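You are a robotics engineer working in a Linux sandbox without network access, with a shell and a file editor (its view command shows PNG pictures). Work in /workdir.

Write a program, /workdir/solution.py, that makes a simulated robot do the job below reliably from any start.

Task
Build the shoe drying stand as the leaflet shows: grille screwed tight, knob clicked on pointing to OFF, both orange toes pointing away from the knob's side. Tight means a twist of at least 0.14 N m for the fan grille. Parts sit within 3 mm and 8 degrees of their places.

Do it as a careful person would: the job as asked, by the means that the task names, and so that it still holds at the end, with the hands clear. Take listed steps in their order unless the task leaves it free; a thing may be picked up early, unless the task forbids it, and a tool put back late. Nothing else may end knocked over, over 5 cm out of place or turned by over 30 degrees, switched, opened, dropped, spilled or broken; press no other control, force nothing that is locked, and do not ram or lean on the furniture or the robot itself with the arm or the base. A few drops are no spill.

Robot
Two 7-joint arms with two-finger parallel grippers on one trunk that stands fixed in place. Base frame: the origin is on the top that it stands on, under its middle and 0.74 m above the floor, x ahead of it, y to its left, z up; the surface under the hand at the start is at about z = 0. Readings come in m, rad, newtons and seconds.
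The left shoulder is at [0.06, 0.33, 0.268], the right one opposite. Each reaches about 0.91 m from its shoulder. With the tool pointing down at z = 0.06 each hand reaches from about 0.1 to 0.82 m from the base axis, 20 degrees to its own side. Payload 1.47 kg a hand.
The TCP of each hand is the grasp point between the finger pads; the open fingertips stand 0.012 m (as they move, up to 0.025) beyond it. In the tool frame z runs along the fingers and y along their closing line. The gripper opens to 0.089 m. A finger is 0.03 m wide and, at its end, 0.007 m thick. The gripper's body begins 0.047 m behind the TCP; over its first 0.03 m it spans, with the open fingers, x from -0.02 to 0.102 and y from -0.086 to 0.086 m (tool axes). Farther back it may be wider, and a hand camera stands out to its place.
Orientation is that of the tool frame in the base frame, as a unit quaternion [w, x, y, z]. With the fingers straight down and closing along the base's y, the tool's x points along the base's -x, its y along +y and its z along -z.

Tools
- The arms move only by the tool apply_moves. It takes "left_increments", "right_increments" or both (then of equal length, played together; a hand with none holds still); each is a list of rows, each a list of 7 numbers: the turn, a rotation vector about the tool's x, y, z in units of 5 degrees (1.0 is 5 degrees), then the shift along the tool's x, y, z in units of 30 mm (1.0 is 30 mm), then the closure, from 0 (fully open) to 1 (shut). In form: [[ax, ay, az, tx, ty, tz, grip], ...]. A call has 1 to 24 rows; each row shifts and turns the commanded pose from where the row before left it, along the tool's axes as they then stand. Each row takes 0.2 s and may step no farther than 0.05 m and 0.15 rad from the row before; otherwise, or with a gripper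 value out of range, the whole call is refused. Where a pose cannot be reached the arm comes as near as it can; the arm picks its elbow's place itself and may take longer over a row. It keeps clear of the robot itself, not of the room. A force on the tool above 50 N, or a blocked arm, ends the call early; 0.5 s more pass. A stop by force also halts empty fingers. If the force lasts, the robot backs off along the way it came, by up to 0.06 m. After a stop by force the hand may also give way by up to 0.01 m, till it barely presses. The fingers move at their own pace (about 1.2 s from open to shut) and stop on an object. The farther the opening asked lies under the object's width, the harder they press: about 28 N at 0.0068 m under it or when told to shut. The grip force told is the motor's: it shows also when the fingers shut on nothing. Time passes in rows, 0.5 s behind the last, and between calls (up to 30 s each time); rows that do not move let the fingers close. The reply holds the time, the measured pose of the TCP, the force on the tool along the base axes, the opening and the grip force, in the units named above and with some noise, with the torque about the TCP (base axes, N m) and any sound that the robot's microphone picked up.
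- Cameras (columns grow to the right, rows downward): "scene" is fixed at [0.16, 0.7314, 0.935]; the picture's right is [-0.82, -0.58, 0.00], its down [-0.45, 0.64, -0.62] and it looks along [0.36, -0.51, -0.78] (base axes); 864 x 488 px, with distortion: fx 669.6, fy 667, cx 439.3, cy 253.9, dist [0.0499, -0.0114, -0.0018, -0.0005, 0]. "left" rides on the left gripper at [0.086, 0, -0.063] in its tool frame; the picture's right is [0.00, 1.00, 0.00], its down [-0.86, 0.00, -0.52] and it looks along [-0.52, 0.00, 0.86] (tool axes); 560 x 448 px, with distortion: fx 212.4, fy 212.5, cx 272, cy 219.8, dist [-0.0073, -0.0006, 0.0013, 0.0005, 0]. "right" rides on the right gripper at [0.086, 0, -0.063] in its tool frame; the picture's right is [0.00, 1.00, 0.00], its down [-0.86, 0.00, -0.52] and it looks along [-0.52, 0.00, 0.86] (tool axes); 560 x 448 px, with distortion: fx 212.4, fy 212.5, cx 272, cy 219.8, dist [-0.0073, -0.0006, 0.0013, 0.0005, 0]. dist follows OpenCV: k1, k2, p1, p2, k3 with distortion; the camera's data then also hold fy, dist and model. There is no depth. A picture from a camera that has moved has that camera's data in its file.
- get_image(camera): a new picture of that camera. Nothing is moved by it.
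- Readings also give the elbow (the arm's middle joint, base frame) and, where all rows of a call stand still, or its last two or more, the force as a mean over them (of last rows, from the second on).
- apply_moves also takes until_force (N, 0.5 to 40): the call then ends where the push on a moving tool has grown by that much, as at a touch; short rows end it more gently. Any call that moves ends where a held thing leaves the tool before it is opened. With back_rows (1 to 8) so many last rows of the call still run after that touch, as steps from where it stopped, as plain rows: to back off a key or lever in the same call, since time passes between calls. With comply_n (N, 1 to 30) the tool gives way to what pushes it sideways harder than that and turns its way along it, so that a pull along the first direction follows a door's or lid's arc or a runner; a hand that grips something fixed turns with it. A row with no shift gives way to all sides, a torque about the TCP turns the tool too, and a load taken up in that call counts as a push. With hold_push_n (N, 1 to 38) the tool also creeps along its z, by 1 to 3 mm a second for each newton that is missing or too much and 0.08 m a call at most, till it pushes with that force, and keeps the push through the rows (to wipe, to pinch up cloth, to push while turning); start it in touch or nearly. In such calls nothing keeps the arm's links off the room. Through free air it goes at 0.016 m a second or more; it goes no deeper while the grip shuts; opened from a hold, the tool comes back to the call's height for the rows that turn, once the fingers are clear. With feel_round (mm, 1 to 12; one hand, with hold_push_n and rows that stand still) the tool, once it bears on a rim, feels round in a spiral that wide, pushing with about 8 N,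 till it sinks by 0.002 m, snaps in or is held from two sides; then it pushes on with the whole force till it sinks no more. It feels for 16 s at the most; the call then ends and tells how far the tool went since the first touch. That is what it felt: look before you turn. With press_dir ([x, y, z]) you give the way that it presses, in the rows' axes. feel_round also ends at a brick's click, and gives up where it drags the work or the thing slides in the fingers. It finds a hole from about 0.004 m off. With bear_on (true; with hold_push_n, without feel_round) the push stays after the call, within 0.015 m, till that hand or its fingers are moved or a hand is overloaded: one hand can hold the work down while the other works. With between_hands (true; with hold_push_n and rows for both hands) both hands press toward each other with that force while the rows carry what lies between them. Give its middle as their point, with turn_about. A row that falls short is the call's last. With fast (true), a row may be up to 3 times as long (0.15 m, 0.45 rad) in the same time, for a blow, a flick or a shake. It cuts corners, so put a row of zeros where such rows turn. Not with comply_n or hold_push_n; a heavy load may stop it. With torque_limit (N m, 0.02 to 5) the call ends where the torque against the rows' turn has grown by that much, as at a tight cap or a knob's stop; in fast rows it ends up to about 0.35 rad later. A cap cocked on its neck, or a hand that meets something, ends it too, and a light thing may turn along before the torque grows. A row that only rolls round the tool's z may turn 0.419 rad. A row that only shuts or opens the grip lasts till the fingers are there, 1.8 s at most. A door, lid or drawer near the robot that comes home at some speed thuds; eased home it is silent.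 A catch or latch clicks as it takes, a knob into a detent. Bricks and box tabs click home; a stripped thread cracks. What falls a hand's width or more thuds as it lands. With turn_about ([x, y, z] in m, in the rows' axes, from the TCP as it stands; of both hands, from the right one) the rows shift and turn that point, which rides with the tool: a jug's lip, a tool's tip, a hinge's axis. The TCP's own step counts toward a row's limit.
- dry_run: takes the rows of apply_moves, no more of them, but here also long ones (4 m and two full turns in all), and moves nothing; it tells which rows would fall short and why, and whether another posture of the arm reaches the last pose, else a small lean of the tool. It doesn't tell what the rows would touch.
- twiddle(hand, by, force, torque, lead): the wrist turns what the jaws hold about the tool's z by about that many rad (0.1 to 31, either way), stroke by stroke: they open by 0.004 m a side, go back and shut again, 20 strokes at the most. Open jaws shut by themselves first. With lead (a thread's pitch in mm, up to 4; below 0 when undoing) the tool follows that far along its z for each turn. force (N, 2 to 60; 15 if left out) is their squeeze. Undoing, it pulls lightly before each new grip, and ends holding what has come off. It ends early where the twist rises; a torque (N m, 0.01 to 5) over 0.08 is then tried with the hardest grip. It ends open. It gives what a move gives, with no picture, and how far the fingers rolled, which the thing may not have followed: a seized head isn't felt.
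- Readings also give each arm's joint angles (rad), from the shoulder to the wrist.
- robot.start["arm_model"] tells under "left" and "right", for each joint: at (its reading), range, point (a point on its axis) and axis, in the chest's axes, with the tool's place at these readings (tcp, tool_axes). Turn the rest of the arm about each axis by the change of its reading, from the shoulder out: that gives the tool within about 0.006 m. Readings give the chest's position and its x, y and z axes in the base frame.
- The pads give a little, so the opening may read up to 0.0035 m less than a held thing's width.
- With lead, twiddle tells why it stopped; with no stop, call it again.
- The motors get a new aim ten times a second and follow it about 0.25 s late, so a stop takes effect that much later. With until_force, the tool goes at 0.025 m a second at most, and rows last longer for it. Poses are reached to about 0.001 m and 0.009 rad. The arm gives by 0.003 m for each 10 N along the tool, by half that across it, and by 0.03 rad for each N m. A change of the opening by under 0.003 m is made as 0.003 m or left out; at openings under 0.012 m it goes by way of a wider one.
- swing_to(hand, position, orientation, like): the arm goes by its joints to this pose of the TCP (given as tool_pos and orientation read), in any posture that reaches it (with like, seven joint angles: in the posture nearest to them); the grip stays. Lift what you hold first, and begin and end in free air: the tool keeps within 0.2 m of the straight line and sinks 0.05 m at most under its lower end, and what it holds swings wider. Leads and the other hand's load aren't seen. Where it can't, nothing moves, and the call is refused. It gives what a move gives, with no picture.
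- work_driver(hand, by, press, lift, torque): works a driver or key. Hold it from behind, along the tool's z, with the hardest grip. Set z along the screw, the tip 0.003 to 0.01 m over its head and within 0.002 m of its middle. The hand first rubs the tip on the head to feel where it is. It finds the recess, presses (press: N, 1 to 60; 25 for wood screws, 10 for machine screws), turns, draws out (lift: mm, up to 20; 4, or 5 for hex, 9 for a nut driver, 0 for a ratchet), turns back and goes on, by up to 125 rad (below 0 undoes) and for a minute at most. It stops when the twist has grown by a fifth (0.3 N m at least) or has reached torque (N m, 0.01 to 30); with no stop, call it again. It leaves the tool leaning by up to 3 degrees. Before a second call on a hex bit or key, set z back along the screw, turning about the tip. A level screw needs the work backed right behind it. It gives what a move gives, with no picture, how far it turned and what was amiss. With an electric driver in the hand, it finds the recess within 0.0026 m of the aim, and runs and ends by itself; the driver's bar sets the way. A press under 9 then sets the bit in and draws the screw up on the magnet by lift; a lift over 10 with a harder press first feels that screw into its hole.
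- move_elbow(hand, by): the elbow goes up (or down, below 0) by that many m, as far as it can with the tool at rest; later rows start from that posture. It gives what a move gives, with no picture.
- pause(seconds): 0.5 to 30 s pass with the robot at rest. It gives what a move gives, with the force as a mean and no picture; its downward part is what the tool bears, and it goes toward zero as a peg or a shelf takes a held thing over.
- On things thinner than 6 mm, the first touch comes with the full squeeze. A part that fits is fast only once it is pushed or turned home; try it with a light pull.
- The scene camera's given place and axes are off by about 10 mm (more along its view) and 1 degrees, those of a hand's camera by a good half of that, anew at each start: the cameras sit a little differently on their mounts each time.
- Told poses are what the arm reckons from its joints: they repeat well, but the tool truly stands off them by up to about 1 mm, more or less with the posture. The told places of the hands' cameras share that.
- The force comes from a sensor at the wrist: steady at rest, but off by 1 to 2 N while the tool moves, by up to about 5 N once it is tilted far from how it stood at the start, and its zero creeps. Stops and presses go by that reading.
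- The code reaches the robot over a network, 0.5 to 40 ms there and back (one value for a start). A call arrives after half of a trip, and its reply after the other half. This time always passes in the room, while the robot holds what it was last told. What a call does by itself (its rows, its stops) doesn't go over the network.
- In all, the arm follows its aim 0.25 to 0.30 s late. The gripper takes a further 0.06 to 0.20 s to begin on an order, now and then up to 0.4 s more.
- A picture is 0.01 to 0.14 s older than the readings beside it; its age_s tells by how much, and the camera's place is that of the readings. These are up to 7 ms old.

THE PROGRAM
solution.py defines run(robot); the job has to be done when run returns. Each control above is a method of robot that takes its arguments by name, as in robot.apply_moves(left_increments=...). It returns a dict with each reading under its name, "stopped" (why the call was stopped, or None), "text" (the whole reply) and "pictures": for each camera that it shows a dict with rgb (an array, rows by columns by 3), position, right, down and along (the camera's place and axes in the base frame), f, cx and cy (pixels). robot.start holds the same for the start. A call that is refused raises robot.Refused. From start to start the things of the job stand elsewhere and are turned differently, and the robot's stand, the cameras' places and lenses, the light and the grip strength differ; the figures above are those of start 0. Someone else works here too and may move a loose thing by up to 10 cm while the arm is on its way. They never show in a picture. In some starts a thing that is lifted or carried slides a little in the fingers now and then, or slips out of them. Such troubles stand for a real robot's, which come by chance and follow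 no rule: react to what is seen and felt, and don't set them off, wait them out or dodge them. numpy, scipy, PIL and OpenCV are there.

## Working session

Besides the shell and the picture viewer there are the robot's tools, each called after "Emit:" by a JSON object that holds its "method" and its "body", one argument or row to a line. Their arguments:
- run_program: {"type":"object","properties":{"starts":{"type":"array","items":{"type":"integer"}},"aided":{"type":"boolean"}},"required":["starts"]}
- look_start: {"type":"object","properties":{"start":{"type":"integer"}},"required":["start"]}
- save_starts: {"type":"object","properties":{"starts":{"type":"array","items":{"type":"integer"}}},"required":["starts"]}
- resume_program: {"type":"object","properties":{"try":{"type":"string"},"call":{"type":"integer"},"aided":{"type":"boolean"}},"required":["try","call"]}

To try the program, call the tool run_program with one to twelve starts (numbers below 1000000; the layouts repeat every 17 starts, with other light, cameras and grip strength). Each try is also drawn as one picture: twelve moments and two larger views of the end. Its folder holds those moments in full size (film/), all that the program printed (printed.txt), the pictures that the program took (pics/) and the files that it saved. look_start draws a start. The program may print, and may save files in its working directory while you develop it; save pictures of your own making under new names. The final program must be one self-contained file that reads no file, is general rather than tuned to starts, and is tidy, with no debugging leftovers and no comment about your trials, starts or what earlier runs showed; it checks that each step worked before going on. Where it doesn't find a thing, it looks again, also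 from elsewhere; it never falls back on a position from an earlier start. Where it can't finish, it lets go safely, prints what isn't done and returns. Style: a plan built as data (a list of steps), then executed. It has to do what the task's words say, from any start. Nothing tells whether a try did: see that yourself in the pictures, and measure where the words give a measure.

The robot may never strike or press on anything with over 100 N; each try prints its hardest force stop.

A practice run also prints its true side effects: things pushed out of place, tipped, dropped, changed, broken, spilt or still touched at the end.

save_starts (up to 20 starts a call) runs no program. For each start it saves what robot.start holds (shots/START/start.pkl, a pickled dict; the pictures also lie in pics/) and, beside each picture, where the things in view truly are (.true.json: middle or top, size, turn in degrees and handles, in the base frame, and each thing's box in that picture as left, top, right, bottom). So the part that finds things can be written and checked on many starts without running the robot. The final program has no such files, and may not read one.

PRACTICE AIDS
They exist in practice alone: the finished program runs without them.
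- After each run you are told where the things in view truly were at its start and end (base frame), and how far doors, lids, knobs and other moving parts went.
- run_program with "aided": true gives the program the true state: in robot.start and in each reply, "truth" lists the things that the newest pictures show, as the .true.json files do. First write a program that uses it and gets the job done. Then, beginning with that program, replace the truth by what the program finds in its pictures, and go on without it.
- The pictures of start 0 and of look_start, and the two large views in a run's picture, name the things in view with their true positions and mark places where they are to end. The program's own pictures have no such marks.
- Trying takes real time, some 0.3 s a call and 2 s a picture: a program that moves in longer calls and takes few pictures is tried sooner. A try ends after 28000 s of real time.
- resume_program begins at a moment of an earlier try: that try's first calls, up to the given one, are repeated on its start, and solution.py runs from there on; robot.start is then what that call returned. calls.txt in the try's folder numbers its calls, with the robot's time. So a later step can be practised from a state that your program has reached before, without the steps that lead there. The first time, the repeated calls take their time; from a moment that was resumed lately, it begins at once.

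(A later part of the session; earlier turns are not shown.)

```bash
cd /workdir && cat src/h_build.py; cat dev/t_state.py; cat dev/tail.py; cat dev/inject.py
```

```text
# ---------------------------------------------------------------- the work

IN_FINGERS = np.array([0.0005, 0, 0.01, 0, 0.3, 0])
ASIDE = [(0, 0), (-1.5, 0), (1.5, 0), (0, 1.5), (0, -1.5), (-3, 0), (3, 0)]      # mm, across the tool
TIGHT = 0.22            # N m, with a margin over what the task asks


class Builder(Watcher):
    """The steps of the job. Each does only what is still missing, so that it can be run again after trouble."""

    def __init__(self, robot):
        super().__init__(robot)
        self.planner = Planner(self.arms, self.scene)

    def lower(self, arm, tool):
        """Go down to a pose on which nothing should be touched."""
        arm.follow(arm.leg(arm.here, arm.polar(tool), 0.01), until_force=6)

    def rise(self, arm, height, **options):
        arm.follow(arm.leg(arm.here, arm.within_reach(arm.here, height), 0.02), **options)

    def rehearse(self, hold, move):
        """Make sure by a dry run that the arm gets to the hold, and on to the end of the move."""
        arm, legs, start = hold.arm, [], hold.arm.here
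        for stage, load in [(hold, None), (move, hold)][:2 if move else 1]:
            with self.planner.trying(arm, stage.tool):
                legs += [*self.way(arm, start, stage.hover, load), arm.polar(stage.tool)[None]]
                if not arm.could_follow(legs):
                    raise Trouble(f"the {arm.hand} arm would be in the robot's own way")
            start = arm.within_reach(arm.polar(stage.tool), 0.02)

    def approach(self, hold, move=None):
        """Look at a thing from just above, and go down to it."""
        arm, thing, planned = hold.arm, hold.thing, hold.thing.pose
        self.make_room_for(arm)
        self.rehearse(hold, move)
        with self.planner.trying(arm, hold.tool):
            self.suspect = thing.middle
            self.steer(arm, hold.hover)
            arm.set_opening(hold.opening)
            self.review_near(hold.tool[:3, 3], self.look(arm),
                             aim=self.scene.base if thing in self.scene.seated.values() else thing)
            if thing.upright and not thing.kind.period:
                tool = shift(*(thing.pose - planned)[:3, 3]) @ hold.tool
            else:
                tool = thing.pose @ inverse(planned) @ hold.tool
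            if gap(tool, hold.tool)[0] > LEEWAY:
                raise Trouble(f"the {thing.kind.name} has moved")
            self.lower(arm, tool)

    def take(self, hold, move=None):
        """Grip a thing and see how it sits between the fingers."""
        arm, thing = hold.arm, hold.thing
        self.approach(hold, move)
        with self.planner.trying(arm, hold.tool):
            arm.set_opening(0)
            if hold.slipped or arm.opening > hold.opening - 0.01:
                arm.set_opening(hold.opening)
                raise Trouble(f"the fingers did not shut rightly on the {thing.kind.name}")
        self.hold = hold
        if arm.opening > hold.width + 0.004:        # held by its corners, it has not turned
            hold.grip = inverse(arm.pose) @ thing.pose
        elif thing.upright and thing is not self.scene.base:
            squared = inverse(thing.pose) @ arm.pose @ hold.grip
            round_pinch = thing.kind.pinches[0][0] == "round"
            thing.pose = thing.pose @ shift(*squared[:2, 3]) @ turn("z", 0 if round_pinch else heading(squared))
            expected = thing.pose
            fit([thing], [self.look(arm)], self.scene.known(thing), (5, 3, 2),
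                doubt=np.array([0.002, 0.002, 0, 0, 0, 0.1 * (thing.kind is KNOB)]))
            thing.pose = blend(expected, thing.pose, 0.5)
            hold.grip = inverse(arm.pose) @ thing.pose

    def regauge(self, view):
        """See whether the held part has slid in the fingers."""
        hold, arm, part = self.hold, self.hold.arm, self.hold.thing
        part.pose = arm.pose @ hold.grip
        trials = [Thing(part.kind, shift(z=-depth) @ part.pose) for depth in np.arange(0, 0.031, 0.003)]
        for trial in trials:
            fit([trial], [view], [], (8, 6, 4, 3, 3, 2), pivot=arm.pose @ shift(z=0.014),
                doubt=IN_FINGERS + [0, 0, 0, 0, 0, 0.4 * (part.kind is KNOB)])
        slid = max(trials, key=lambda trial: support(trial, [view], [])[0] - 4 * gap(trial.pose, part.pose)[0])
        before, after = (view.project(apply(thing.pose, part.kind.shape.points))[0] for thing in (part, slid))
        gain = support(slid, [view], [])[0] - support(part, [view], [])[0]
        if np.linalg.norm(after - before, axis=1).mean() > 1.5 and gain > 0.1:
            part.pose, hold.grip = slid.pose, inverse(arm.pose) @ slid.pose

    def lift(self):
        """Lift the held part a little; one that turns out to be fast is let go."""
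        try:
            self.rise(self.hold.arm, 0.02, until_force=9)
        except Trouble as trouble:
            if "force" in str(trouble):
                self.let_go(self.hold.opening)
            raise

    def carry(self, move):
        """Bring the held part over its goal, and look at both."""
        hold, arm = self.hold, self.hold.arm
        self.lift()
        self.steer(arm, move.hover)
        if hold.slipped:
            raise Trouble(f"the {hold.thing.kind.name} slipped out")
        view = self.look(arm)
        self.regauge(view)
        with self.planner.trying(arm, move.tool):
            self.review_near(move.goal[:3, 3], view, aim=move.seat and self.scene.base)
        return view

    def let_go(self, opening):
        arm, part = self.hold.arm, self.hold.thing
        part.pose = arm.pose @ self.hold.grip
        arm.set_opening(opening)
        self.hold, self.suspect, self.vouched = None, part.middle, set()
        self.rise(arm, part.top - apply(arm.pose, arm.cloud(opening))[:, 2].min() + HOVER)

    def set_down(self, move):
        """Stand the held part on the table."""
        arm, part = self.hold.arm, self.hold.thing
        turned_over = (self.hold.tool @ self.hold.grip)[2, 2] < 0.98
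        self.carry(move)
        if not arm.go(shift(z=0.008) @ move.tool, 0.01, until_force=6)["stopped"]:
            arm.go(shift(z=-0.004) @ move.tool, 0.002, until_force=3)
        self.let_go(self.hold.opening)
        part.pose = shift(*(part.pose - move.goal)[:2, 3]) @ move.goal
        self.suspect = part.middle
        if turned_over:
            self.take_stock()
        else:
            self.review_near(part.middle, self.look(arm), aim=part)
        self.suspect = None

    def nudge(self, move):
        """Draw a part along under the shut fingertips, and see where it has got to."""
        arm, part = move.hold.arm, move.hold.thing
        offset = (move.goal - part.pose)[:3, 3]
        self.approach(move.hold)
        arm.go(shift(z=part.middle[2] - part.top - 0.008) @ arm.pose, 0.003, until_force=4)
        arm.go(shift(z=-0.002) @ arm.pose)
        arm.go(shift(*offset) @ arm.pose, 0.005, until_force=15)
        part.pose = shift(*(arm.pose - move.hold.tool)[:2, 3]) @ part.pose
        self.suspect = part.middle
        self.rise(arm, 2 * HOVER)
        arm.set_opening(0.05)
        self.take_stock()

    def restage(self, part, keep_clear=()):
        """Bring a part to a better place. If it can't be taken, draw it out, or else move a neighbour."""
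        room = Thing(ROOM_TO_WORK, shift(*part.middle[:2]))
        distances = {other: np.linalg.norm((other.middle - part.middle)[:2]) for other in self.scene.loose}
        for candidate in sorted((other for other in distances if distances[other] < 0.18), key=distances.get):
            move = self.planner.restaging(candidate, keep_clear if candidate is part else [*keep_clear, room])
            if move:
                self.take(move.hold, move)
                return self.set_down(move)
            move = self.planner.nudging(part) if candidate is part and (part.top < 0.03 or not part.upright) else None
            if move:
                return self.nudge(move)
        raise Trouble(f"there is no way to take the {part.kind.name}")

    @staticmethod
    def start_thread(arm):
        """Turn the held part clockwise under a light push, so that its thread takes."""
        arm.play([[0, 0, 2, 0, 0, 0, 1]] * 8, hold_push_n=6, comply_n=3, torque_limit=TIGHT)
        arm.stand(5, hold_push_n=2, comply_n=2)

    def sink(self, arm, tool, seat):
        """Lower the held part into its seat and push it down; tell whether it went in."""
        def height():
            return (arm.pose - tool)[2, 3] / MM

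        def on_rim():
            return height() > seat.entry - 3

        for above in (12, 4):
            self.lower(arm, shift(z=(seat.entry + above) * MM) @ tool)
        arm.go(shift(z=(seat.proud - 1) * MM) @ tool, 0.002, until_force=6)
        if seat is GRILLE_SEAT and height() < seat.entry + 4:
            self.start_thread(arm)
            return True
        if seat is not GRILLE_SEAT:
            if on_rim():
                arm.push(12, 8)
            if on_rim() and not seat.on:
                arm.stand(3, hold_push_n=14, feel_round=4)
            for force in (14, 21):
                if not on_rim() and (force == 14 or height() > seat.proud + 1.5):
                    arm.push(force, 7 + round(max(height(), 0) / 1.5))
        if height() < max(seat.proud + 4, seat.entry - 6):
            return True
        self.rise(arm, (seat.entry + 15 - height()) * MM)
        return False

    def insert(self, move):
        """Bring the held part to its seat and put it in, trying a little aside if it meets the rim."""
        arm, part, seat, scene = self.hold.arm, self.hold.thing, move.seat, self.scene
        view = self.carry(move)
        move.goal = seat.pose(scene.base) @ turn("z", move.angle)
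        if seat.on:
            below = scene.seated[seat.on]
            below.pose = seat.on.pose(scene.base)
            fit([below], [view], scene.known(below), (4, 3, 2), doubt=np.array([0.001, 0.001, 0, 0, 0, 0]))
            move.goal[:2, 3] = below.pose[:2, 3]
        for each in self.arms:
            each.sounds = ""
        with self.planner.trying(arm, move.tool):
            if not any(self.sink(arm, move.tool @ shift(x * MM, y * MM), seat) for x, y in ASIDE):
                raise Trouble(f"the {seat.name} does not go in")
        self.let_go(self.hold.width + (0.006 if seat is FAN_SEAT else 0.012))
        view = self.look(arm)
        self.review([scene.base], [view])
        height = self.gauge(part, seat, [view]) / MM
        if seat.proud + 2.5 < height < seat.entry - 4:
            height = self.press(part, seat) / MM
        if height > seat.proud + 4:
            raise Trouble(f"the {seat.name} does not sit rightly")
        scene.seated[seat], self.suspect = part, None

    def press(self, part, seat):
        """Press a part down with the shut fingertips, ever harder; tell by how much it then stands too high."""
        holds = self.planner.pressings(part, part.pose[:3, 3], leans=[0])
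        if not holds:
            raise Trouble(f"there is no way to press on the {part.kind.name}")
        arm = holds[0].arm
        self.approach(holds[0])
        arm.go(shift(z=-0.012) @ arm.pose, 0.002, until_force=4)
        for force in (22, 30, 38):
            if "snap" not in arm.sounds:
                arm.stand(14, hold_push_n=force, comply_n=4)
        arm.go(shift(z=2 * HOVER) @ arm.pose)
        arm.set_opening(0.05)
        return self.gauge(part, seat, [self.look(arm)])

    @contextlib.contextmanager
    def gripping(self, part):
        """Hold a part that stays in its seat."""
        holds = self.planner.holds(part, Relief(self.scene.obstacles(part)), plain=True)
        if not holds:
            raise Trouble(f"there is no way to get at the {part.kind.name}")
        hold = holds[0]
        self.take(hold)
        try:
            yield hold.arm
        finally:
            self.hold = None
            hold.arm.set_opening(hold.opening)
        self.rise(hold.arm, 0.04)

    def confirm(self, seat, height):
        """A seated part that was gauged has to be mounted anew if it is no longer in."""
        self.suspect = None
        if height > (seat.proud + 5) * MM:
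            self.suspect = self.scene.seated[seat].middle
            self.scene.unseat(seat)
            raise Trouble(f"the {seat.name} does not sit rightly")

    # The steps

    def free_hands(self):
        """After trouble, set down what is still held."""
        if self.hold is None:
            return
        hold, arm, thing = self.hold, self.hold.arm, self.hold.thing
        if thing is self.scene.base or hold.slipped:
            arm.set_opening(hold.opening)
            self.hold, thing.lost, self.suspect = None, True, arm.pose[:3, 3]
            return
        thing.pose = arm.pose @ hold.grip
        hold.tool = arm.pose
        obstacles = self.scene.obstacles(thing)
        spots = self.planner.spots(thing, obstacles)
        for rest in thing.kind.rests:
            for _, pose in fit_for([hold], rest):
                for move in self.planner.puttings(hold, pose, spots, Relief(obstacles)):
                    return self.set_down(move)
        raise Trouble(f"there is no place for the {thing.kind.name}")

    def draw_base_near(self):
        base = self.scene.base
        for _ in range(20):
            if GRILLE_SEAT in self.scene.seated or self.planner.seats_in_reach(np.zeros((1, 3)))[0] > 0.008:
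                return
            offset, in_lane = self.planner.lane()
            if in_lane:
                self.restage(in_lane[0], [Thing(BASE, shift(*offset * share) @ base.pose) for share in (0.5, 1)])
                continue
            length = np.linalg.norm(offset)
            move = self.planner.dragging(offset * min(length + 0.008, 0.1) / length)
            if move is None:
                raise Trouble("there is no way to draw the base near")
            self.drag(move)
        raise Trouble("the base is not within reach")

    def drag(self, move):
        arm, base = move.hold.arm, self.scene.base
        offset = (move.goal - base.pose)[:3, 3]
        self.take(move.hold)
        arm.go(shift(*offset) @ arm.pose, 0.006, until_force=35)
        self.scene.move(base, shift(*((arm.pose @ move.hold.grip) - base.pose)[:2, 3]) @ base.pose)
        arm.set_opening(FULL_OPENING)
        self.hold = None
        self.rise(arm, 0.1)
        view = self.look(arm)
        self.scene.move(base, settle(base, [view], self.scene.known(base))[0].pose)
        self.review_near(base.middle, view, aim=base)
        self.suspect = None

    def lay_out(self):
        """Fetch the parts that will be hard to get at once the stand has grown."""
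        scene = self.scene
        for part in [] if scene.seated else scene.loose:
            seats = [seat for seat in SEATS if seat.kind is part.kind]
            built = [Thing(seat.kind, seat.pose(scene.base)) for seat in SEATS[:SEATS.index(seats[-1])]]
            move = self.planner.mounting(part, seats[-1:], scene.obstacles(*scene.loose) + built) or (
< truncated lines 316-329 >
...scene.obstacles(part)) for part in parts]
            if any(moves):
                move = min(filter(None, moves), key=lambda move: move.cost)
                self.take(move.hold, move)
                self.insert(move)
            else:
                self.restage(parts[0])

    def screw_tight(self, seat):
        if seat in self.scene.fastened:
            return
        part = self.scene.seated[seat]
        with self.gripping(part) as arm:
            self.start_thread(arm)
            replies = (arm.command("twiddle", hand=arm.hand, by=15, force=20, torque=TIGHT, lead=3) for _ in range(2))
            tight = any("torque" in (reply["stopped"] or "") for reply in replies)
        height = self.gauge(part, seat, [self.look(arm)])
        self.confirm(seat, height)
        if not tight or height > 0.003:
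            raise Trouble(f"the {seat.name} is not screwed down")
        self.scene.fastened.add(seat)

    def point_to_off(self, seat):
        part = self.scene.seated[seat]

        def error():
            return heading(inverse(seat.pose(self.scene.base)) @ part.pose)

        for _ in range(4):
            if abs(error()) < 3.5:
                return
            with self.gripping(part) as arm:
                arm.go(part.pose @ turn("z", -error()) @ inverse(part.pose) @ arm.pose, torque_limit=0.3)
                part.pose = part.pose @ turn("z", -error())
            self.confirm(seat, self.gauge(part, seat, [self.look(arm)]))
        raise Trouble(f"the {seat.name} does not point to OFF")

    def click_home(self, seat):
        def clicked():
            return seat in self.scene.fastened or any("snap" in arm.sounds for arm in self.arms)

        if not clicked():
            self.confirm(seat, self.press(self.scene.seated[seat], seat))
        if not clicked():
            raise Trouble(f"the {seat.name} has not clicked home")
        self.scene.fastened.add(seat)

    def inspect(self):
        """Look at the stand from all round to see that what is only plugged in is still there."""
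        scene = self.scene
        views = self.look_at(scene.base.middle, height=0.3)
        self.review([scene.base], views)
        for seat in SEATS[SEATS.index(FILTER_SEAT):]:
            self.confirm(seat, self.gauge(scene.seated[seat], seat, views))

    def stand_clear(self):
        for arm in self.arms:
            self.park(arm)
        for arm in self.arms:
            with contextlib.suppress(*self.troubles):
                self.steer(arm, self.station(arm, *AT_REST))

    def withdraw(self):
        """Give up: set down what is held, if need be right below, and take the hands away."""
        with contextlib.suppress(*self.troubles):
            self.free_hands()
        with contextlib.suppress(*self.troubles):
            if self.hold:
                arm = self.hold.arm
                arm.go(shift(z=-arm.pose[2, 3]) @ arm.pose, until_force=3)
                self.let_go(self.hold.opening)
        for arm in self.arms:
            with contextlib.suppress(*self.troubles):
                self.park(arm)


@dataclass
class Step:
    aim: str
    action: callable
    seats: list = ()


PLAN = [
    Step("have both hands free", Builder.free_hands),
    Step("find the base and all parts", Builder.take_stock),
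    Step("have the base within reach", Builder.draw_base_near),
    Step("lay out the parts that are hard to get at", Builder.lay_out),
    Step("put the fan wheel on its pin", Builder.mount, [FAN_SEAT]),
    Step("set the grille on the housing", Builder.mount, [GRILLE_SEAT]),
    Step("screw the grille tight", Builder.screw_tight, [GRILLE_SEAT]),
    Step("set the knob on its shaft", Builder.mount, [KNOB_SEAT]),
    Step("point the knob to OFF", Builder.point_to_off, [KNOB_SEAT]),
    Step("click the knob on", Builder.click_home, [KNOB_SEAT]),
    Step("see that the knob still points to OFF", Builder.point_to_off, [KNOB_SEAT]),
    Step("put the filter in its slot", Builder.mount, [FILTER_SEAT]),
    Step("put the long ducts on the base", Builder.mount, REAR_SEATS + FRONT_SEATS),
    Step("put the short ducts on the rear long ducts", Builder.mount, SHORT_SEATS),
    Step("put the nozzles on the short ducts, toes away from the knob's side", Builder.mount, NOZZLE_SEATS),
    Step("put the paddles on the front long ducts", Builder.mount, PADDLE_SEATS),
    Step("check the stand", Builder.inspect),
    Step("take the hands away", Builder.stand_clear),
]
TRIES_PER_STEP = 8


def run(robot):
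    builder, setbacks, number = Builder(robot), collections.Counter(), 0
    while number < len(PLAN):
        step = PLAN[number]
        try:
            step.action(builder, *step.seats)
            number += 1
        except builder.troubles as trouble:
            print(f"Trouble at '{step.aim}': {trouble}")
            progress = number, len(builder.scene.seated)
            setbacks[progress] += 1
            if setbacks[progress] >= TRIES_PER_STEP:
                builder.withdraw()
                print("Not done:", "; ".join(step.aim for step in PLAN[number:]))
                return
            number = 0
    print("The stand is built.")
"""plan for the loose, not upright parts in the last recorded state of runs"""
import sys;sys.path.insert(0,'/workdir/dev')
from lib import *
K={k.name:k for k in [BASE,LEAFLET,*PARTS]}
for run in sys.argv[1:]:
    R=Run(run);U=pickle.load(open(R.d+'/updates.pkl','rb'))[-1];arms=[Arm(None,h,dict(R.start)) for h in HANDS];sc=Scene(arms)
    for t,(p,l) in zip(sc.things,U['after']): t.pose,t.lost=p,l
    sc.seated={SEATS[i]:sc.things[j] for i,j in U['seated']};sc.table=np.unpackbits(U['table']).reshape(CELLS);P=Planner(arms,sc)
    for part in [t for t in sc.loose if not t.upright]:
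        t0=time.time();m=P.restaging(part);t1=time.time();n=P.nudging(part)
        print(run,part.kind.name,part.middle,'holds',len(P.holds(part,Relief(sc.obstacles(part)),False)),'restage',m and (m.hold.arm.polar(m.hold.tool),round(m.goal[2,2],2)),'nudge',n and (n.hold.arm.hand,n.hold.arm.polar(n.hold.tool),(n.goal-part.pose)[:2,3],round(n.cost,1)),f'{t1-t0:.1f} {time.time()-t1:.1f}s')


import pickle as _pk, time as _time, traceback as _tb
_run = run
_T = []
def _tr(*a): _T.append(' '.join(str(x) for x in a))
_NAMES={'base':'drying stand base','long duct':'long air duct','short duct':'short air duct','nozzle':'shoe nozzle','paddle':'glove paddle','filter':'odor filter','knob':'timer knob','grille':'fan grille','fan wheel':'fan wheel'}
class _Rec:
    def __init__(s, robot): s.r=robot; s.start=robot.start; s.Refused=robot.Refused; s.log=[]; s.truth=[]; s.pics=0
    def strip(s,r):
        r=dict(r); r['pictures']={c:{k:v for k,v in p.items() if k!='rgb'} for c,p in r.get('pictures',{}).items()}; return r
    def __getattr__(s, name):
        f=getattr(s.r,name)
        def call(**kw):
            try: r=f(**kw)
            except s.r.Refused as e: s.log.append((name,kw,str(e))); _tr('  REFUSED',name,e); raise
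            s.log.append((name,kw,s.strip(r)))
            if name=='get_image': s.truth=r.get('truth',[]); s.pics+=1
            h=kw.get('hand') or ('left' if 'left_increments' in kw else 'right')
            opts={k:v for k,v in kw.items() if not k.endswith('increments') and k not in('hand','position','orientation','like')}
            extra=[l[:130].replace('the force on the tool changed by as much as was asked; the commanded pose now','force').split(' lies ')[0].split('hand): ')[-1].replace('tool went since the first touch','went').split('; the comm')[0] for l in r['text'].split('\n') if l and not l.startswith(('clock','left_','right_','chest','truth','left joints','right joints','every row','hardest press','stops so far'))]
            if name=='dry_run':
                if extra: _tr('    dry',*extra[:1])
            elif name!='get_image' and (extra or set(opts)-{'until_force'}) and (extra or opts.get('hold_push_n')!=1):
                _tr(f"    #{len(s.log)} {h[0]} {opts} z={r[h+'_tool_pos'][2]} F={r[h+'_ft_force']} M={r[h+'_torque']} w={r[h+'_opening']}",*extra)
            return r
        return call
def _err(th):
    c=[t for t in _rec.truth if t['name']==_NAMES.get(th.kind.name)]
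    if not c: return ''
    P=apply(th.pose,np.vstack(th.kind.shape.solids)); L=np.vstack(th.kind.shape.solids); m=apply(th.pose,(L.min(0)+L.max(0))/2)
    t=min(c,key=lambda t:np.linalg.norm(np.array(t['centre'])-m))
    return f"err={((m-t['centre'])*1000).round(1)} yaw={round(wrap(heading(th.pose)-t['yaw'],th.kind.period),1) if th.kind.period else 0} tilt={t.get('tilt')}"
def _hook(cls,name,before=None,after=None):
    f=getattr(cls,name)
    def g(s,*a,**k):
        if before: before(s,*a)
        r=f(s,*a,**k)
        if after: after(s,r,*a)
        return r
    setattr(cls,name,g)
_support=support
def support(thing,views,blockers,*a):
    r=_support(thing,views,blockers,*a); import sys
    c=sys._getframe(1).f_code.co_name; c=sys._getframe(2).f_code.co_name if c=='<listcomp>' else c
    if c=='refit' and (r[0]>.33 or r[1]<50 or thing.pose[2,3]>.04): pass
    elif c in('refit','carry') : _tr(f"      {c} {thing.kind.name} p{_rec.pics} n{len(views)} {r[0]:.2f}/{r[1]}",_err(thing))
    return r
_hook(Builder,'take',lambda s,h,*a:_tr(f"TAKE #{len(_rec.log)} t={h.arm.readings['clock']} {h.thing.kind.name} {h.arm.hand} {h.arm.polar(h.tool).round(2)} cost {h.cost:.1f}"),lambda s,r,h,*a:_tr('    held',f"p{_rec.pics} w={h.arm.opening}",_err(h.thing),'grip',(h.grip[:3,3]*1000).round(1)))
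_hook(Builder,'regauge',lambda s,v:_G.append(s.hold.grip),lambda s,r,v:_tr(f"    regauge p{_rec.pics} sup={_support(s.hold.thing,[v],[])[0]:.2f}",'SLID %s'%np.round(to_step(s.hold.grip@inverse(_G[-1]))*[1e3,1e3,1e3,57,57,57],1) if s.hold.grip is not _G[-1] else '',_err(s.hold.thing)))
_G=[]
_hook(Builder,'insert',lambda s,m:_tr(f"  INSERT {m.seat.name} {m.hold.arm.polar(m.tool).round(2)} home z={m.tool[2,3]:.4f}"))
_hook(Builder,'set_down',lambda s,m:_tr(f"  SETDOWN {m.hold.arm.polar(m.tool).round(2)}"))
_hook(Watcher,'gauge',None,lambda s,r,p,seat,v:_tr(f"    gauge {seat.name} p{_rec.pics} {r*1000:.1f} sup={_support(p,v,s.scene.known(p))[0]:.2f}",_err(p)))
_hook(Watcher,'look_at',lambda s,p,*a:_tr('LOOK AT',np.round(p,2)))
_hook(Arm,'swing',lambda s,p:_tr('  SWING',s.hand,s.joints),lambda s,r,p:_tr('     ->',s.joints,s.here.round(2)))
_hook(Builder,'press',lambda s,p,seat:_tr('  PRESS',seat.name))
_hook(Builder,'nudge',lambda s,m:_tr(f'NUDGE #{len(_rec.log)}',m.hold.thing.kind.name,m.hold.arm.hand,m.hold.arm.polar(m.hold.tool).round(2),(m.goal-m.hold.thing.pose)[:2,3].round(3)))
_hook(Watcher,'survey',lambda s:_tr('SURVEY'))
_init=Trouble.__init__
def _i(s,*a): _tr('!!! TROUBLE',f'#{len(_rec.log)} p{_rec.pics}',*a); _init(s,*a)
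Trouble.__init__=_i
_B=[]
_hook(Builder,'__init__',lambda s,r:_B.append(s))
def _check(robot):
    T=robot.get_image(camera='scene')['truth']; b=[t for t in T if t['name']==_NAMES['base']][0]
    B=shift(*b['centre'][:2])@turn('z',b['yaw']); out=[]; worst=0; wy=0
    for seat in SEATS:
        L=np.vstack(seat.kind.shape.solids); m=np.array(seat.place)*MM+(L.min(0)+L.max(0))/2
        c=[t for t in T if t['name']==_NAMES[seat.kind.name]]
        if not c: out.append(seat.name+' unseen'); continue
        t=min(c,key=lambda t:np.linalg.norm(apply(inverse(B),t['centre'])-m)); e=(apply(inverse(B),t['centre'])-m)*1000
        y=wrap(t['yaw']-b['yaw'],seat.kind.period) if seat.kind.period else 0
        worst=max(worst,np.linalg.norm(e)); wy=max(wy,abs(y),t.get('tilt') or 0)
        if np.linalg.norm(e)>2.2 or abs(y)>3 or (t.get('tilt') or 0)>2: out.append(f"{seat.name} {e.round(1)} yaw {y:.0f} tilt {t.get('tilt')}")
    print(f'CHECK worst {worst:.1f} mm {wy:.0f} deg',*out,sep='; ')
def run(robot):
    global _rec
    np.set_printoptions(suppress=True,linewidth=200)
    _rec=_Rec(robot); t=_time.process_time()
    try: _run(_rec)
    except Exception: print(_tb.format_exc()[-900:]); _tr(_tb.format_exc())
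    finally:
        if 'truth' in robot.start: _check(robot)
        for l in [l for n,k,r in _rec.log if isinstance(r,dict) for l in r['text'].split('\n') if 'hardest press' in l][-1:]: print(l)
        _el=[r[h+'_elbow'][2] for n,k,r in _rec.log if isinstance(r,dict) for h in HANDS if h+'_elbow' in r]
        print(f'elbow {min(_el):.2f} t={[r["clock"] for n,k,r in _rec.log if isinstance(r,dict) and "clock" in r][-1]:.0f}',end=' ')
        print(f'cpu {_time.process_time()-t:.0f}s calls {len(_rec.log)} pics {_rec.pics}')
        _pk.dump((_rec.strip(robot.start),_rec.log),open('rec.pkl','wb')); _pk.dump({a.hand:(c.correction,c.table_colour) for a,c in _B[0].cameras.items()},open('cams.pkl','wb')); open('trace.txt','w').write('\n'.join(_T)+'\n')


# practice only: open the fingers somewhere on the way
import os as _os
_rng=None; _left=[DROPS]
_follow=Arm.follow; _carry=Builder.carry; _plan={}
def _carry2(s,move):
    global _rng
    if _rng is None: _rng=np.random.default_rng(int(abs(s.scene.base.pose[0,3])*1e6)+SEED)
    _plan.clear()
    if move.seat and _left[0]>0 and _rng.random()<CHANCE and (KINDS is None or move.seat.kind.name in KINDS):
        _plan.update(b=s,arm=move.hold.arm,near=_rng.uniform(*NEAR),skip=_rng.integers(0,3),move=move)
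    try: return _carry(s,move)
    finally: _plan.clear()
def _follow2(s,waypoints,**o):
    if _plan and _plan['arm'] is s and len(waypoints)>2 and np.ptp(s.poses(waypoints)[:,:2,3],axis=0).max()>.03:
        P=s.poses(waypoints); k=np.flatnonzero(beside(_plan['b'].scene.base.pose,P[:,:3,3])<=max(_plan['near'],0))
        if len(k):
            k=min(k[0]+(_plan['skip'] if _plan['near']<=0 else 0),len(P)-1,20); rows=s.rows(list(P[:k+1])); w=_plan['move'].hold.width
            c=float(1-(w+.008)/FULL_OPENING)
            for r in rows[-2:]: r[6]=c
            s.play(rows+[[0.]*6+[c]]); s.stand(1); _left[0]-=1
            _tr('### DROP',_plan['move'].seat.name,'at',apply(inverse(_plan['b'].scene.base.pose),s.pose[:3,3]).round(3)); print('drop',_plan['move'].seat.name,end=': '); _plan.clear()
            raise Trouble('injected')
    return _follow(s,waypoints,**o)
Builder.carry=_carry2; Arm.follow=_follow2
_update=Watcher.update; _U=[]
def _update2(s,views):
    sc=s.scene; before=[(t.kind.name,t.pose,t.lost) for t in sc.things]; seated=[(SEATS.index(k),sc.things.index(p)) for k,p in sc.seated.items()]
    _update(s,views)
    _U.append(dict(before=before,seated=seated,after=[(t.pose,t.lost) for t in sc.things],pics=list(range(_rec.pics-len(views)+1,_rec.pics+1)),table=np.packbits(sc.table)))
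    _pk.dump(_U,open('updates.pkl','wb'))
    for t,(n,p,l) in zip(sc.things,before):
        if t.lost: _tr(f'   U{len(_U)-1} still lost',n)
        elif l or gap(p,t.pose)[0]>.004: _tr(f'   U{len(_U)-1} found',n,'in base',apply(inverse(sc.base.pose),t.middle).round(3),'tilt',round(np.degrees(np.arccos(np.clip(t.pose[2,2],-1,1)))),f'sup {_support(t,best_views(t,views,sc.known(t),4),sc.known(t))[0]:.2f}',_err(t))
Watcher.update=_update2
```

```bash
cd /workdir && sed -n 305,335p src/h_build.py; cat src/d_sight.py
```

```text
        self.scene.move(base, settle(base, [view], self.scene.known(base))[0].pose)
        self.review_near(base.middle, view, aim=base)
        self.suspect = None

    def lay_out(self):
        """Fetch the parts that will be hard to get at once the stand has grown."""
        scene = self.scene
        for part in [] if scene.seated else scene.loose:
            seats = [seat for seat in SEATS if seat.kind is part.kind]
            built = [Thing(seat.kind, seat.pose(scene.base)) for seat in SEATS[:SEATS.index(seats[-1])]]
            move = self.planner.mounting(part, seats[-1:], scene.obstacles(*scene.loose) + built) or (
                self.planner.mounting(part, seats[:-1], scene.obstacles(*scene.loose) + [
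                    thing for thing in built if thing.kind is not part.kind]))
            if move is None or move.hold.cost > 1.5:
                self.restage(part)

    def mount(self, *seats):
        for count in itertools.count():
            waiting = [seat for seat in seats if seat not in self.scene.seated]
            if not waiting:
                return
            if count > 6 * len(seats):
                raise Trouble(f"the {waiting[0].name} can't be brought to its seat")
            parts = [part for part in self.scene.loose if part.kind is waiting[0].kind]
            moves = [self.planner.mounting(part, waiting, self.scene.obstacles(part)) for part in parts]
            if any(moves):
                move = min(filter(None, moves), key=lambda move: move.cost)
                self.take(move.hold, move)
                self.insert(move)
            else:
                self.restage(parts[0])


# ---------------------------------------------------------------- fitting shapes to pictures

ON_TOP = np.array([0.02, 0.02, 0, 0, 0, 0.5])      # how far a pose may be off: shifts (m) and turns (rad)
ANYHOW = np.array([0.02] * 3 + [0.5] * 3)
CAMERA_DOUBT = np.array([0.008] * 3 + [0.012] * 3)


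@dataclass(eq=False)
class Camera:
    """What is learnt about a hand's camera: the error of its told place, and how the table looks to it."""
    correction: np.ndarray = field(default_factory=lambda: np.eye(4))
    table_colour: np.ndarray = None


class View:
    """One picture of a hand's camera, freed of the lens's distortion."""

    def __init__(self, picture, arm, camera):
        axes = np.array([picture["right"], picture["down"], picture["along"]]).T
        self.told = frame(Rotation.from_matrix(axes).as_matrix(), picture["position"])
        self.camera = camera
        self.gripper = Thing(Kind("hand", hand_shape(round(arm.opening / MM)), "black"), arm.pose)
        self.focal = picture["f"]
        self.lens = np.array([[self.focal, 0, picture["cx"]], [0, picture.get("fy", self.focal), picture["cy"]],
                              [0, 0, 1]])
        self.size = picture["rgb"].shape[1::-1]
        maps = cv2.initUndistortRectifyMap(self.lens, np.array(picture.get("dist", np.zeros(5))), None, self.lens,
                                           self.size, cv2.CV_32FC1)
        smooth = cv2.GaussianBlur(np.asarray(picture["rgb"], np.float32), (0, 0), 0.6)
        self.rgb = cv2.remap(smooth, *maps, cv2.INTER_CUBIC, borderMode=cv2.BORDER_REPLICATE).clip(0, 255)
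        red, green, blue = cv2.split(self.rgb)
        self.channels = cv2.merge([(red + green + blue) / 3, red - green, (red + green) / 2 - blue])
        self.slopes = {}

    @property
    def pose(self):
        return self.told @ self.camera.correction

    def colours(self):
        """For each named colour, a picture of where it is seen; all are judged against the table's."""
        relative = (self.rgb + 4) / (self.camera.table_colour + 4)
        red, green, blue = cv2.split(np.log(relative))
        light, redness, blueness = relative.mean(2), red - green, blue - (red + green) / 2
        rough = cv2.morphologyEx(light, cv2.MORPH_GRADIENT, np.ones((5, 5))) > 0.12
        neutral = (abs(redness) < 0.2) & (blueness > -0.25) & (blueness < 0.5)
        bare = neutral & (light > 0.6) & (blueness < 0.16) & ~rough
        table = (abs(redness) < 0.15) & (light > 0.6) & (blueness > -0.35) & (blueness < 0.14)
        masks = {"table": table, "black": light < 0.33, "white": neutral & (light > 0.55) & ~bare,
                 "grey": neutral & (light > 0.25) & (light < 0.85) & (blueness > 0.04) & ~bare,
                 "pale": neutral & (light > 0.15) & ~bare, "light": neutral & (light > 0.65),
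                 "orange": redness > 0.35, "blue": (blueness > 0.55) & (redness < -0.25),
                 "green": (redness < -0.2) & (blueness < -0.1)}
        return {name: mask.astype(np.uint8) for name, mask in masks.items()}

    def lens_from(self, pose):
        """The matrix from points in a frame to pixels times depth."""
        return self.lens @ (inverse(self.pose) @ pose)[:3]

    def project(self, points):
        """The pixels of points, and whether they lie within the picture."""
        local = apply(self.lens_from(np.eye(4)), points)
        pixels = local[..., :2] / np.maximum(local[..., 2:], 0.005)
        return pixels, (local[..., 2] > 0.03) & ((pixels > 6) & (pixels < np.array(self.size) - 7)).all(-1)

    def uncovered(self, things):
        """A picture of where neither these things nor the gripper are seen."""
        mask = np.ones(self.size[::-1], np.uint8)
        for thing in [self.gripper, *things]:
            for solid in thing.kind.shape.solids:
                points = apply(self.lens_from(thing.pose), solid)
                front, behind = points[points[:, 2] > 0.01], points[points[:, 2] <= 0.01, None]
                cut = front + (behind - front) * (front[:, 2:] - 0.01) / (front[:, 2:] - behind[..., 2:])
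                points = np.vstack([front, *cut])
                if len(points):
                    cv2.fillConvexPoly(mask, cv2.convexHull((points[:, :2] / points[:, 2:]).round().astype(np.int32)), 0)
        return cv2.erode(mask, np.ones((3, 3)))

    def unhidden(self, points, blockers):
        eye = self.pose[:3, 3]
        rays = points - eye
        directions, result = unit(rays), np.ones(len(points), bool)
        for thing in [self.gripper, *blockers]:
            shape, to_middle = thing.kind.shape, thing.middle - eye
            if (to_middle @ to_middle - np.maximum(directions @ to_middle, 0) ** 2 < shape.radius ** 2).any():
                result &= shape.hits(apply(inverse(thing.pose), eye), rays @ thing.pose[:3, :3], 0.0015).min(0) > 1
        return result

    def sees(self, points, blockers):
        points = np.atleast_2d(points)
        return self.project(points)[1] & self.unhidden(points, blockers)

    def pixel_size(self, point):
        return np.linalg.norm(point - self.pose[:3, 3]) / self.focal

    def contour(self, thing, blockers, spacing=2.0):
        """Points on the thing's outline and marks that should show, their outward normals in the picture,
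        and whether they belong to a mark."""
        shape = thing.kind.shape
        eye = apply(inverse(thing.pose), self.pose[:3, 3])
        starts, ends = shape.points[shape.ends.T]
        toward = unit(starts - eye)
        facing, other_facing = dot(shape.face, toward), dot(shape.other_face, toward)
        edges = np.flatnonzero(np.where(shape.owner < 0, facing < -0.3, facing * other_facing < 0))
        lengths = np.linalg.norm(toward[edges] - unit(ends[edges] - eye), axis=1) * self.focal
        way = np.r_[0, np.cumsum(lengths)]
        steps = np.arange(spacing / 2, way[-1], spacing)
        index = np.searchsorted(way, steps) - 1
        edges, share = edges[index], (steps - way[index]) / lengths[index]
        along, outward, owner = (ends - starts)[edges], shape.outward[edges], shape.owner[edges]
        local, marked = starts[edges] + along * share[:, None], owner < 0

        entries = shape.hits(eye, local + outward * 0.0006 * ~marked[:, None] - eye)
        entries[owner[~marked], np.flatnonzero(~marked)] = np.inf
        depth = (1 - entries.min(0, initial=np.inf)) * np.linalg.norm(local - eye, axis=1)
        points = apply(thing.pose, local)
        (pixels, onward, outer), inside = self.project(
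            apply(thing.pose, np.stack([local, local + unit(along) * 1e-4, local + outward * 1e-4])))
        normals = unit(onward - pixels)[:, ::-1] * [1, -1]
        normals *= np.sign(dot(normals, outer - pixels))[:, None]
        shown = inside[0] & np.where(marked, depth < 0.006, np.isinf(depth))
        shown[shown] = self.unhidden(points[shown], [other for other in blockers if other is not thing])
        return points[shown], normals[shown], marked[shown]

    def edges_near(self, points, normals, marked, reach):
        """How far along its normal the best edge lies from each point (pixels), and how strong it is."""
        pixels = self.project(points)[0]
        offsets = np.arange(-reach - 1, reach + 1.01, 0.25)
        lines = pixels[:, None] + normals[:, None] * offsets[:, None]
        tangents = normals[:, None, ::-1] * [-1, 1]
        profiles = sum(cv2.remap(self.channels, (lines + side * tangents).astype(np.float32), None, cv2.INTER_CUBIC,
                                 borderMode=cv2.BORDER_REPLICATE) for side in (-1, 0, 1)) / 3
        slopes, offsets = (profiles[:, 6:] - profiles[:, :-6]) / 1.5, offsets[4:-4]
        slopes = np.where(marked[:, None], np.maximum(slopes[..., 0], 0), np.linalg.norm(slopes, axis=2))
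        before, here, after = slopes[:, :-2], slopes[:, 1:-1], slopes[:, 2:]
        peaks = here * ((here > before) & (here >= after))
        best = np.arange(len(points)), (peaks * np.exp(-0.5 * (offsets / (0.6 * reach)) ** 2)).argmax(1)
        fine = 0.125 * (before - after)[best] / np.minimum((before - 2 * here + after)[best], -1e-6)
        return offsets[best[1]] + np.clip(fine, -0.25, 0.25), peaks[best]

    def agreement(self, points, normals, marked, blur):
        """From 0 to 1, how well the picture's slopes at the points agree with edges that have these normals."""
        if blur not in self.slopes:
            smooth = cv2.GaussianBlur(self.channels, (0, 0), 0.7 * blur) if blur > 1 else self.channels
            self.slopes[blur] = [cv2.Scharr(smooth, -1, *order, scale=blur / 32) for order in ((1, 0), (0, 1))]
        pixels = self.project(points)[0].astype(np.float32)
        right, down = (cv2.remap(slope, pixels, None, cv2.INTER_LINEAR) for slope in self.slopes[blur])
        across = right * normals[:, :1] + down * normals[:, 1:]
        share = dot(across, across) / (dot(right, right) + dot(down, down) + 9)
        return share ** 2 * (~marked | (across[..., 0] > 0))

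    def evidence(self, thing, blockers, reach):
        """Offsets of the picture's edges from the thing's, their weights, and the change of each
        offset with a shift of its point."""
        points, normals, marked = self.contour(thing, blockers, max(2.0, reach / 2))
        if len(points) < 6:
            return np.zeros(0), np.zeros(0), np.zeros((0, 3)), np.zeros((0, 3))
        offsets, strengths = self.edges_near(points, normals, marked, reach)
        local = apply(inverse(self.pose), points)
        rates = np.c_[normals, -dot(normals, local[:, :2]) / local[:, 2]] * self.focal / local[:, 2:]
        return offsets, np.clip((strengths - 1.5) / 8, 0, 1), points, rates @ self.pose[:3, :3].T


def leverage(points, rates, pivot):
    return np.c_[rates @ pivot[:3, :3], np.cross(points - pivot[:3, 3], rates) @ pivot[:3, :3]]


def fit(things, views, blockers, reaches, doubt=ON_TOP, pivot=None, calibrate=False):
    """Move the things till their edges lie on those in the pictures, looking ever less far for these.
    With a `pivot`, they move as one body about it. With `calibrate`, the cameras' places are corrected too."""
    cameras = list(dict.fromkeys(view.camera for view in views))
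    bodies = [[thing] for thing in things] if pivot is None else [things]
    doubts = np.concatenate([doubt] * len(bodies) + [CAMERA_DOUBT * calibrate] * len(cameras))
    free, moved = np.flatnonzero(doubts), np.zeros(len(doubts))
    for reach in reaches:
        matrix, pull, step = np.zeros((len(doubts), len(doubts))), np.zeros(len(doubts)), np.zeros(len(doubts))
        pivots = [shift(*body[0].pose[:3, 3]) if pivot is None else pivot for body in bodies]
        for (number, body), view in itertools.product(enumerate(bodies), views):
            offsets, weights, points, rates = map(np.concatenate, zip(*(
                view.evidence(thing, blockers, reach) for thing in body)))
            weights = weights / (1 + (4 * offsets / reach) ** 2)
            columns = np.r_[6 * number + np.arange(6), 6 * (len(bodies) + cameras.index(view.camera)) + np.arange(6)]
            slopes = np.c_[leverage(points, rates, pivots[number]), -leverage(points, rates, view.pose)]
            matrix[np.ix_(columns, columns)] += slopes.T @ (slopes * weights[:, None])
            pull[columns] += slopes.T @ (offsets * weights)
        stiffness = 4 / doubts[free] ** 2
        step[free] = np.linalg.solve(matrix[np.ix_(free, free)] + np.diag(stiffness),
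                                     pull[free] - stiffness * moved[free])
        moved += step
        changes = [from_step(change) for change in step.reshape(-1, 6)]
        for body, about, change in zip(bodies, pivots, changes):
            for thing in body:
                thing.pose = about @ change @ inverse(about) @ thing.pose
        for camera, change in zip(cameras, changes[len(bodies):]):
            camera.correction = camera.correction @ change


def support(thing, views, blockers, above=-np.inf):
    """The share of the thing's edges (above a height) that the pictures bear out, and on how many points that rests."""
    total = count = 0
    for view in views:
        contour = view.contour(thing, blockers)
        points, normals, marked = (column[contour[0][:, 2] > above] for column in contour)
        if len(points):
            slack = max(1.0, 0.0006 / view.pixel_size(thing.middle))
            offsets = view.edges_near(points, normals, marked, 2.5 * slack)[0]
            total += view.agreement(points[None], normals, marked, 1)[0] @ np.exp(-(offsets / slack / 1.4) ** 2)
            count += len(points)
    return total / (count + 3), count


# ---------------------------------------------------------------- searching

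WORK_AREA = (0.05, -0.8), (1.1, 0.9)


def probes(kind):
    """Points that should show a certain colour when the thing stands on the table: (point, colour, weight)."""
    shape = kind.shape
    result = [(np.array(point) * MM, colour, 0.5 / len(kind.spots)) for point, colour in kind.spots]
    if kind.colour is None:
        return result
    result += [(point, kind.colour, 1 / len(shape.inner)) for point in shape.inner]
    hull, middle = ConvexHull(shape.points[:, :2]), shape.middle * [1, 1, 0]
    for ray in circle(1, 0, steps=24):
        rates = np.maximum(hull.equations[:, :2] @ ray[:2], 1e-6)
        reach = ((0.015 - hull.equations @ [*middle[:2], 1]) / rates).min()
        result.append((middle + ray * reach, "table", 0.5 / 24))
    return result


def summits(scores, count, apart):
    """So many cells that score best, each some cells apart from the others."""
    scores, (rows, columns) = scores.copy(), np.indices(scores.shape)
    for _ in range(count):
        i, j = np.unravel_index(scores.argmax(), scores.shape)
        scores[np.hypot(rows - i, columns - j) < apart] = 0
        yield i, j


class Volume:
    """What several pictures say about the colour of each point above an area of the table."""

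    def __init__(self, views, known, area, cell):
        self.views, self.cell, self.corner = views, cell, np.array(area[0], float)
        self.counts = tuple(int(n) for n in np.ceil((np.array(area[1]) - self.corner) / cell))
        self.masks = [view.uncovered(known) for view in views]
        self.layers = {}

    def paint(self, view, mask, height, colour):
        """A picture that is 2 where the colour is seen, 1 where it is not, and 0 where the view is blocked."""
        return mask * (1 + view.colours[colour])

    def layer(self, height, colour):
        key = round(height / self.cell), colour
        if key not in self.layers:
            cells = np.array([[0, self.cell, self.corner[0]], [self.cell, 0, self.corner[1]],
                              [0, 0, key[0] * self.cell], [0, 0, 1]])
            rows, columns = np.ogrid[:self.counts[0], :self.counts[1]]
            votes, weights = 0.1, 0.4
            for view, mask in zip(self.views, self.masks):
                mapping = view.lens_from(np.eye(4)) @ cells
                depth = (mapping[2, 0] * columns + mapping[2, 1] * rows + mapping[2, 2]).astype(np.float32)
                seen = cv2.warpPerspective(self.paint(view, mask, height, colour), mapping, self.counts[::-1],
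                                           flags=cv2.WARP_INVERSE_MAP | cv2.INTER_NEAREST)
                weight = (seen > 0) * (depth > 0.03) * np.minimum(0.2 / (depth * depth + 1e-4), 2)
                votes, weights = votes + weight * (seen > 1), weights + weight
            self.layers[key] = votes / weights
        return self.layers[key]

    def likely_poses(self, kind, count):
        """The upright poses in which the colours fit best, with a score up to 1."""
        points = probes(kind)
        yaws = np.arange(0, kind.period or 1, np.clip(np.degrees(1.5 * self.cell / kind.shape.radius), 5, 15))
        scores = np.zeros((len(yaws), *self.counts), np.float32)
        margin = int(2 * kind.shape.radius / self.cell) + 8
        for point, colour, weight in points:
            layer = np.pad(self.layer(point[2], colour) * weight, margin)
            for score, yaw in zip(scores, yaws):
                i, j = (apply(turn("z", yaw), point)[:2] / self.cell).round().astype(int) + margin
                score += layer[i:i + self.counts[0], j:j + self.counts[1]]
        best = scores.max(0) / sum(weight for *_, weight in points)
        return [(best[i, j], shift(*(self.corner + np.array([i, j]) * self.cell))
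                 @ turn("z", yaws[scores[:, i, j].argmax()])) for i, j in summits(best * (best == ndimage.maximum_filter(best, 7)), count, 4)]


def best_views(thing, views, blockers, count):
    """The views that show the thing largest and least hidden."""
    points = apply(thing.pose, thing.kind.shape.cloud[:: len(thing.kind.shape.cloud) // 12])
    others = [other for other in blockers if other is not thing]
    merit = {view: view.sees(points, others).mean() ** 2 / view.pixel_size(thing.middle) for view in views}
    return sorted((view for view in views if merit[view] > 0), key=merit.get, reverse=True)[:count]


def turned(thing, degrees):
    """The thing turned about the upright through its middle."""
    return Thing(thing.kind, shift(*thing.middle) @ turn("z", degrees) @ shift(*-thing.middle) @ thing.pose)


def slide(trial, views, blurs, blockers, offsets):
    """Shift a thing by that offset which lays its edges best on the blurred pictures'; tell how well they agree."""
    contours = [view.contour(trial, blockers, 2.5 * blur) for view, blur in zip(views, blurs)]
    total = sum(view.agreement(points + offsets[:, None], normals, marked, blur).sum(1)
                for view, blur, (points, normals, marked) in zip(views, blurs, contours) if len(points))
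    trial.pose = shift(*offsets[np.argmax(total)]) @ trial.pose
    return np.max(total) / (sum(len(points) for points, *_ in contours) + 3)


def shifts_to_try(thing, views, farthest):
    """Level shifts on a grid that suits the thing's size, and for each view the blur that suits the grid."""
    step = max(0.002, thing.kind.shape.radius / 28)
    span = round(min(thing.kind.shape.radius / 2, farthest) / step)
    offsets = block(range(-span, span + 1), range(-span, span + 1), [0]) * step
    return (offsets[np.linalg.norm(offsets, axis=1) < (span + 0.5) * step],
            [max(1, round(step / view.pixel_size(thing.middle))) for view in views])


def settle(rough, views, known):
    """From a rough pose, try all turns and small shifts, and fit the best few; give the winner and its support."""
    views = best_views(rough, views, known, 5)
    if not views:
        return rough, 0.0
    offsets, blurs = shifts_to_try(rough, views, 0.03)
    near = [other for other in known if other.kind.shape.radius > 0.1]
    trials = [turned(rough, angle) for angle in range(0, rough.kind.period or 1, 10)]
    scores = [slide(trial, views, blurs, near, offsets) for trial in trials]
    peaks = np.flatnonzero(scores == ndimage.maximum_filter1d(scores, 5, mode="wrap"))
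    trials = [trials[i] for i in sorted(peaks, key=lambda i: -scores[i])[:3]]
    reaches = np.geomspace(3 * max(blurs), 2.5, 2 + max(blurs))
    for trial in trials:
        fit([trial], views, known, reaches)
    supports = [support(trial, views, known)[0] for trial in trials]
    return trials[np.argmax(supports)], max(supports)


def overlap(one, other):
    """Whether a good part of one thing would lie within the other."""
    inner = (one.kind.shape.cloud[::5] + one.kind.shape.middle) / 2
    return (other.kind.shape.distance(apply(inverse(other.pose) @ one.pose, inner)) < 0).mean() > 0.15


def search(kind, count, views, known):
    """Up to so many things of a kind that stand on the table, other than the known ones."""
    volume = Volume(views, known, WORK_AREA, 0.008 if kind.shape.radius > 0.1 else 0.004)
    found = {}
    for colour_score, pose in volume.likely_poses(kind, count + 3):
        if colour_score < 0.55 or sum(score > 0.6 for score in found.values()) >= count:
            break
        thing, score = settle(Thing(kind, pose), views, known)
        rivals = [other for other in found if overlap(thing, other) or overlap(other, thing)]
        if score > max([0.36] + [found[other] for other in rivals]) and not any(overlap(thing, k) for k in known):
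            found = {other: found[other] for other in found if other not in rivals} | {thing: score}
    return sorted(found, key=found.get, reverse=True)[:count]
```

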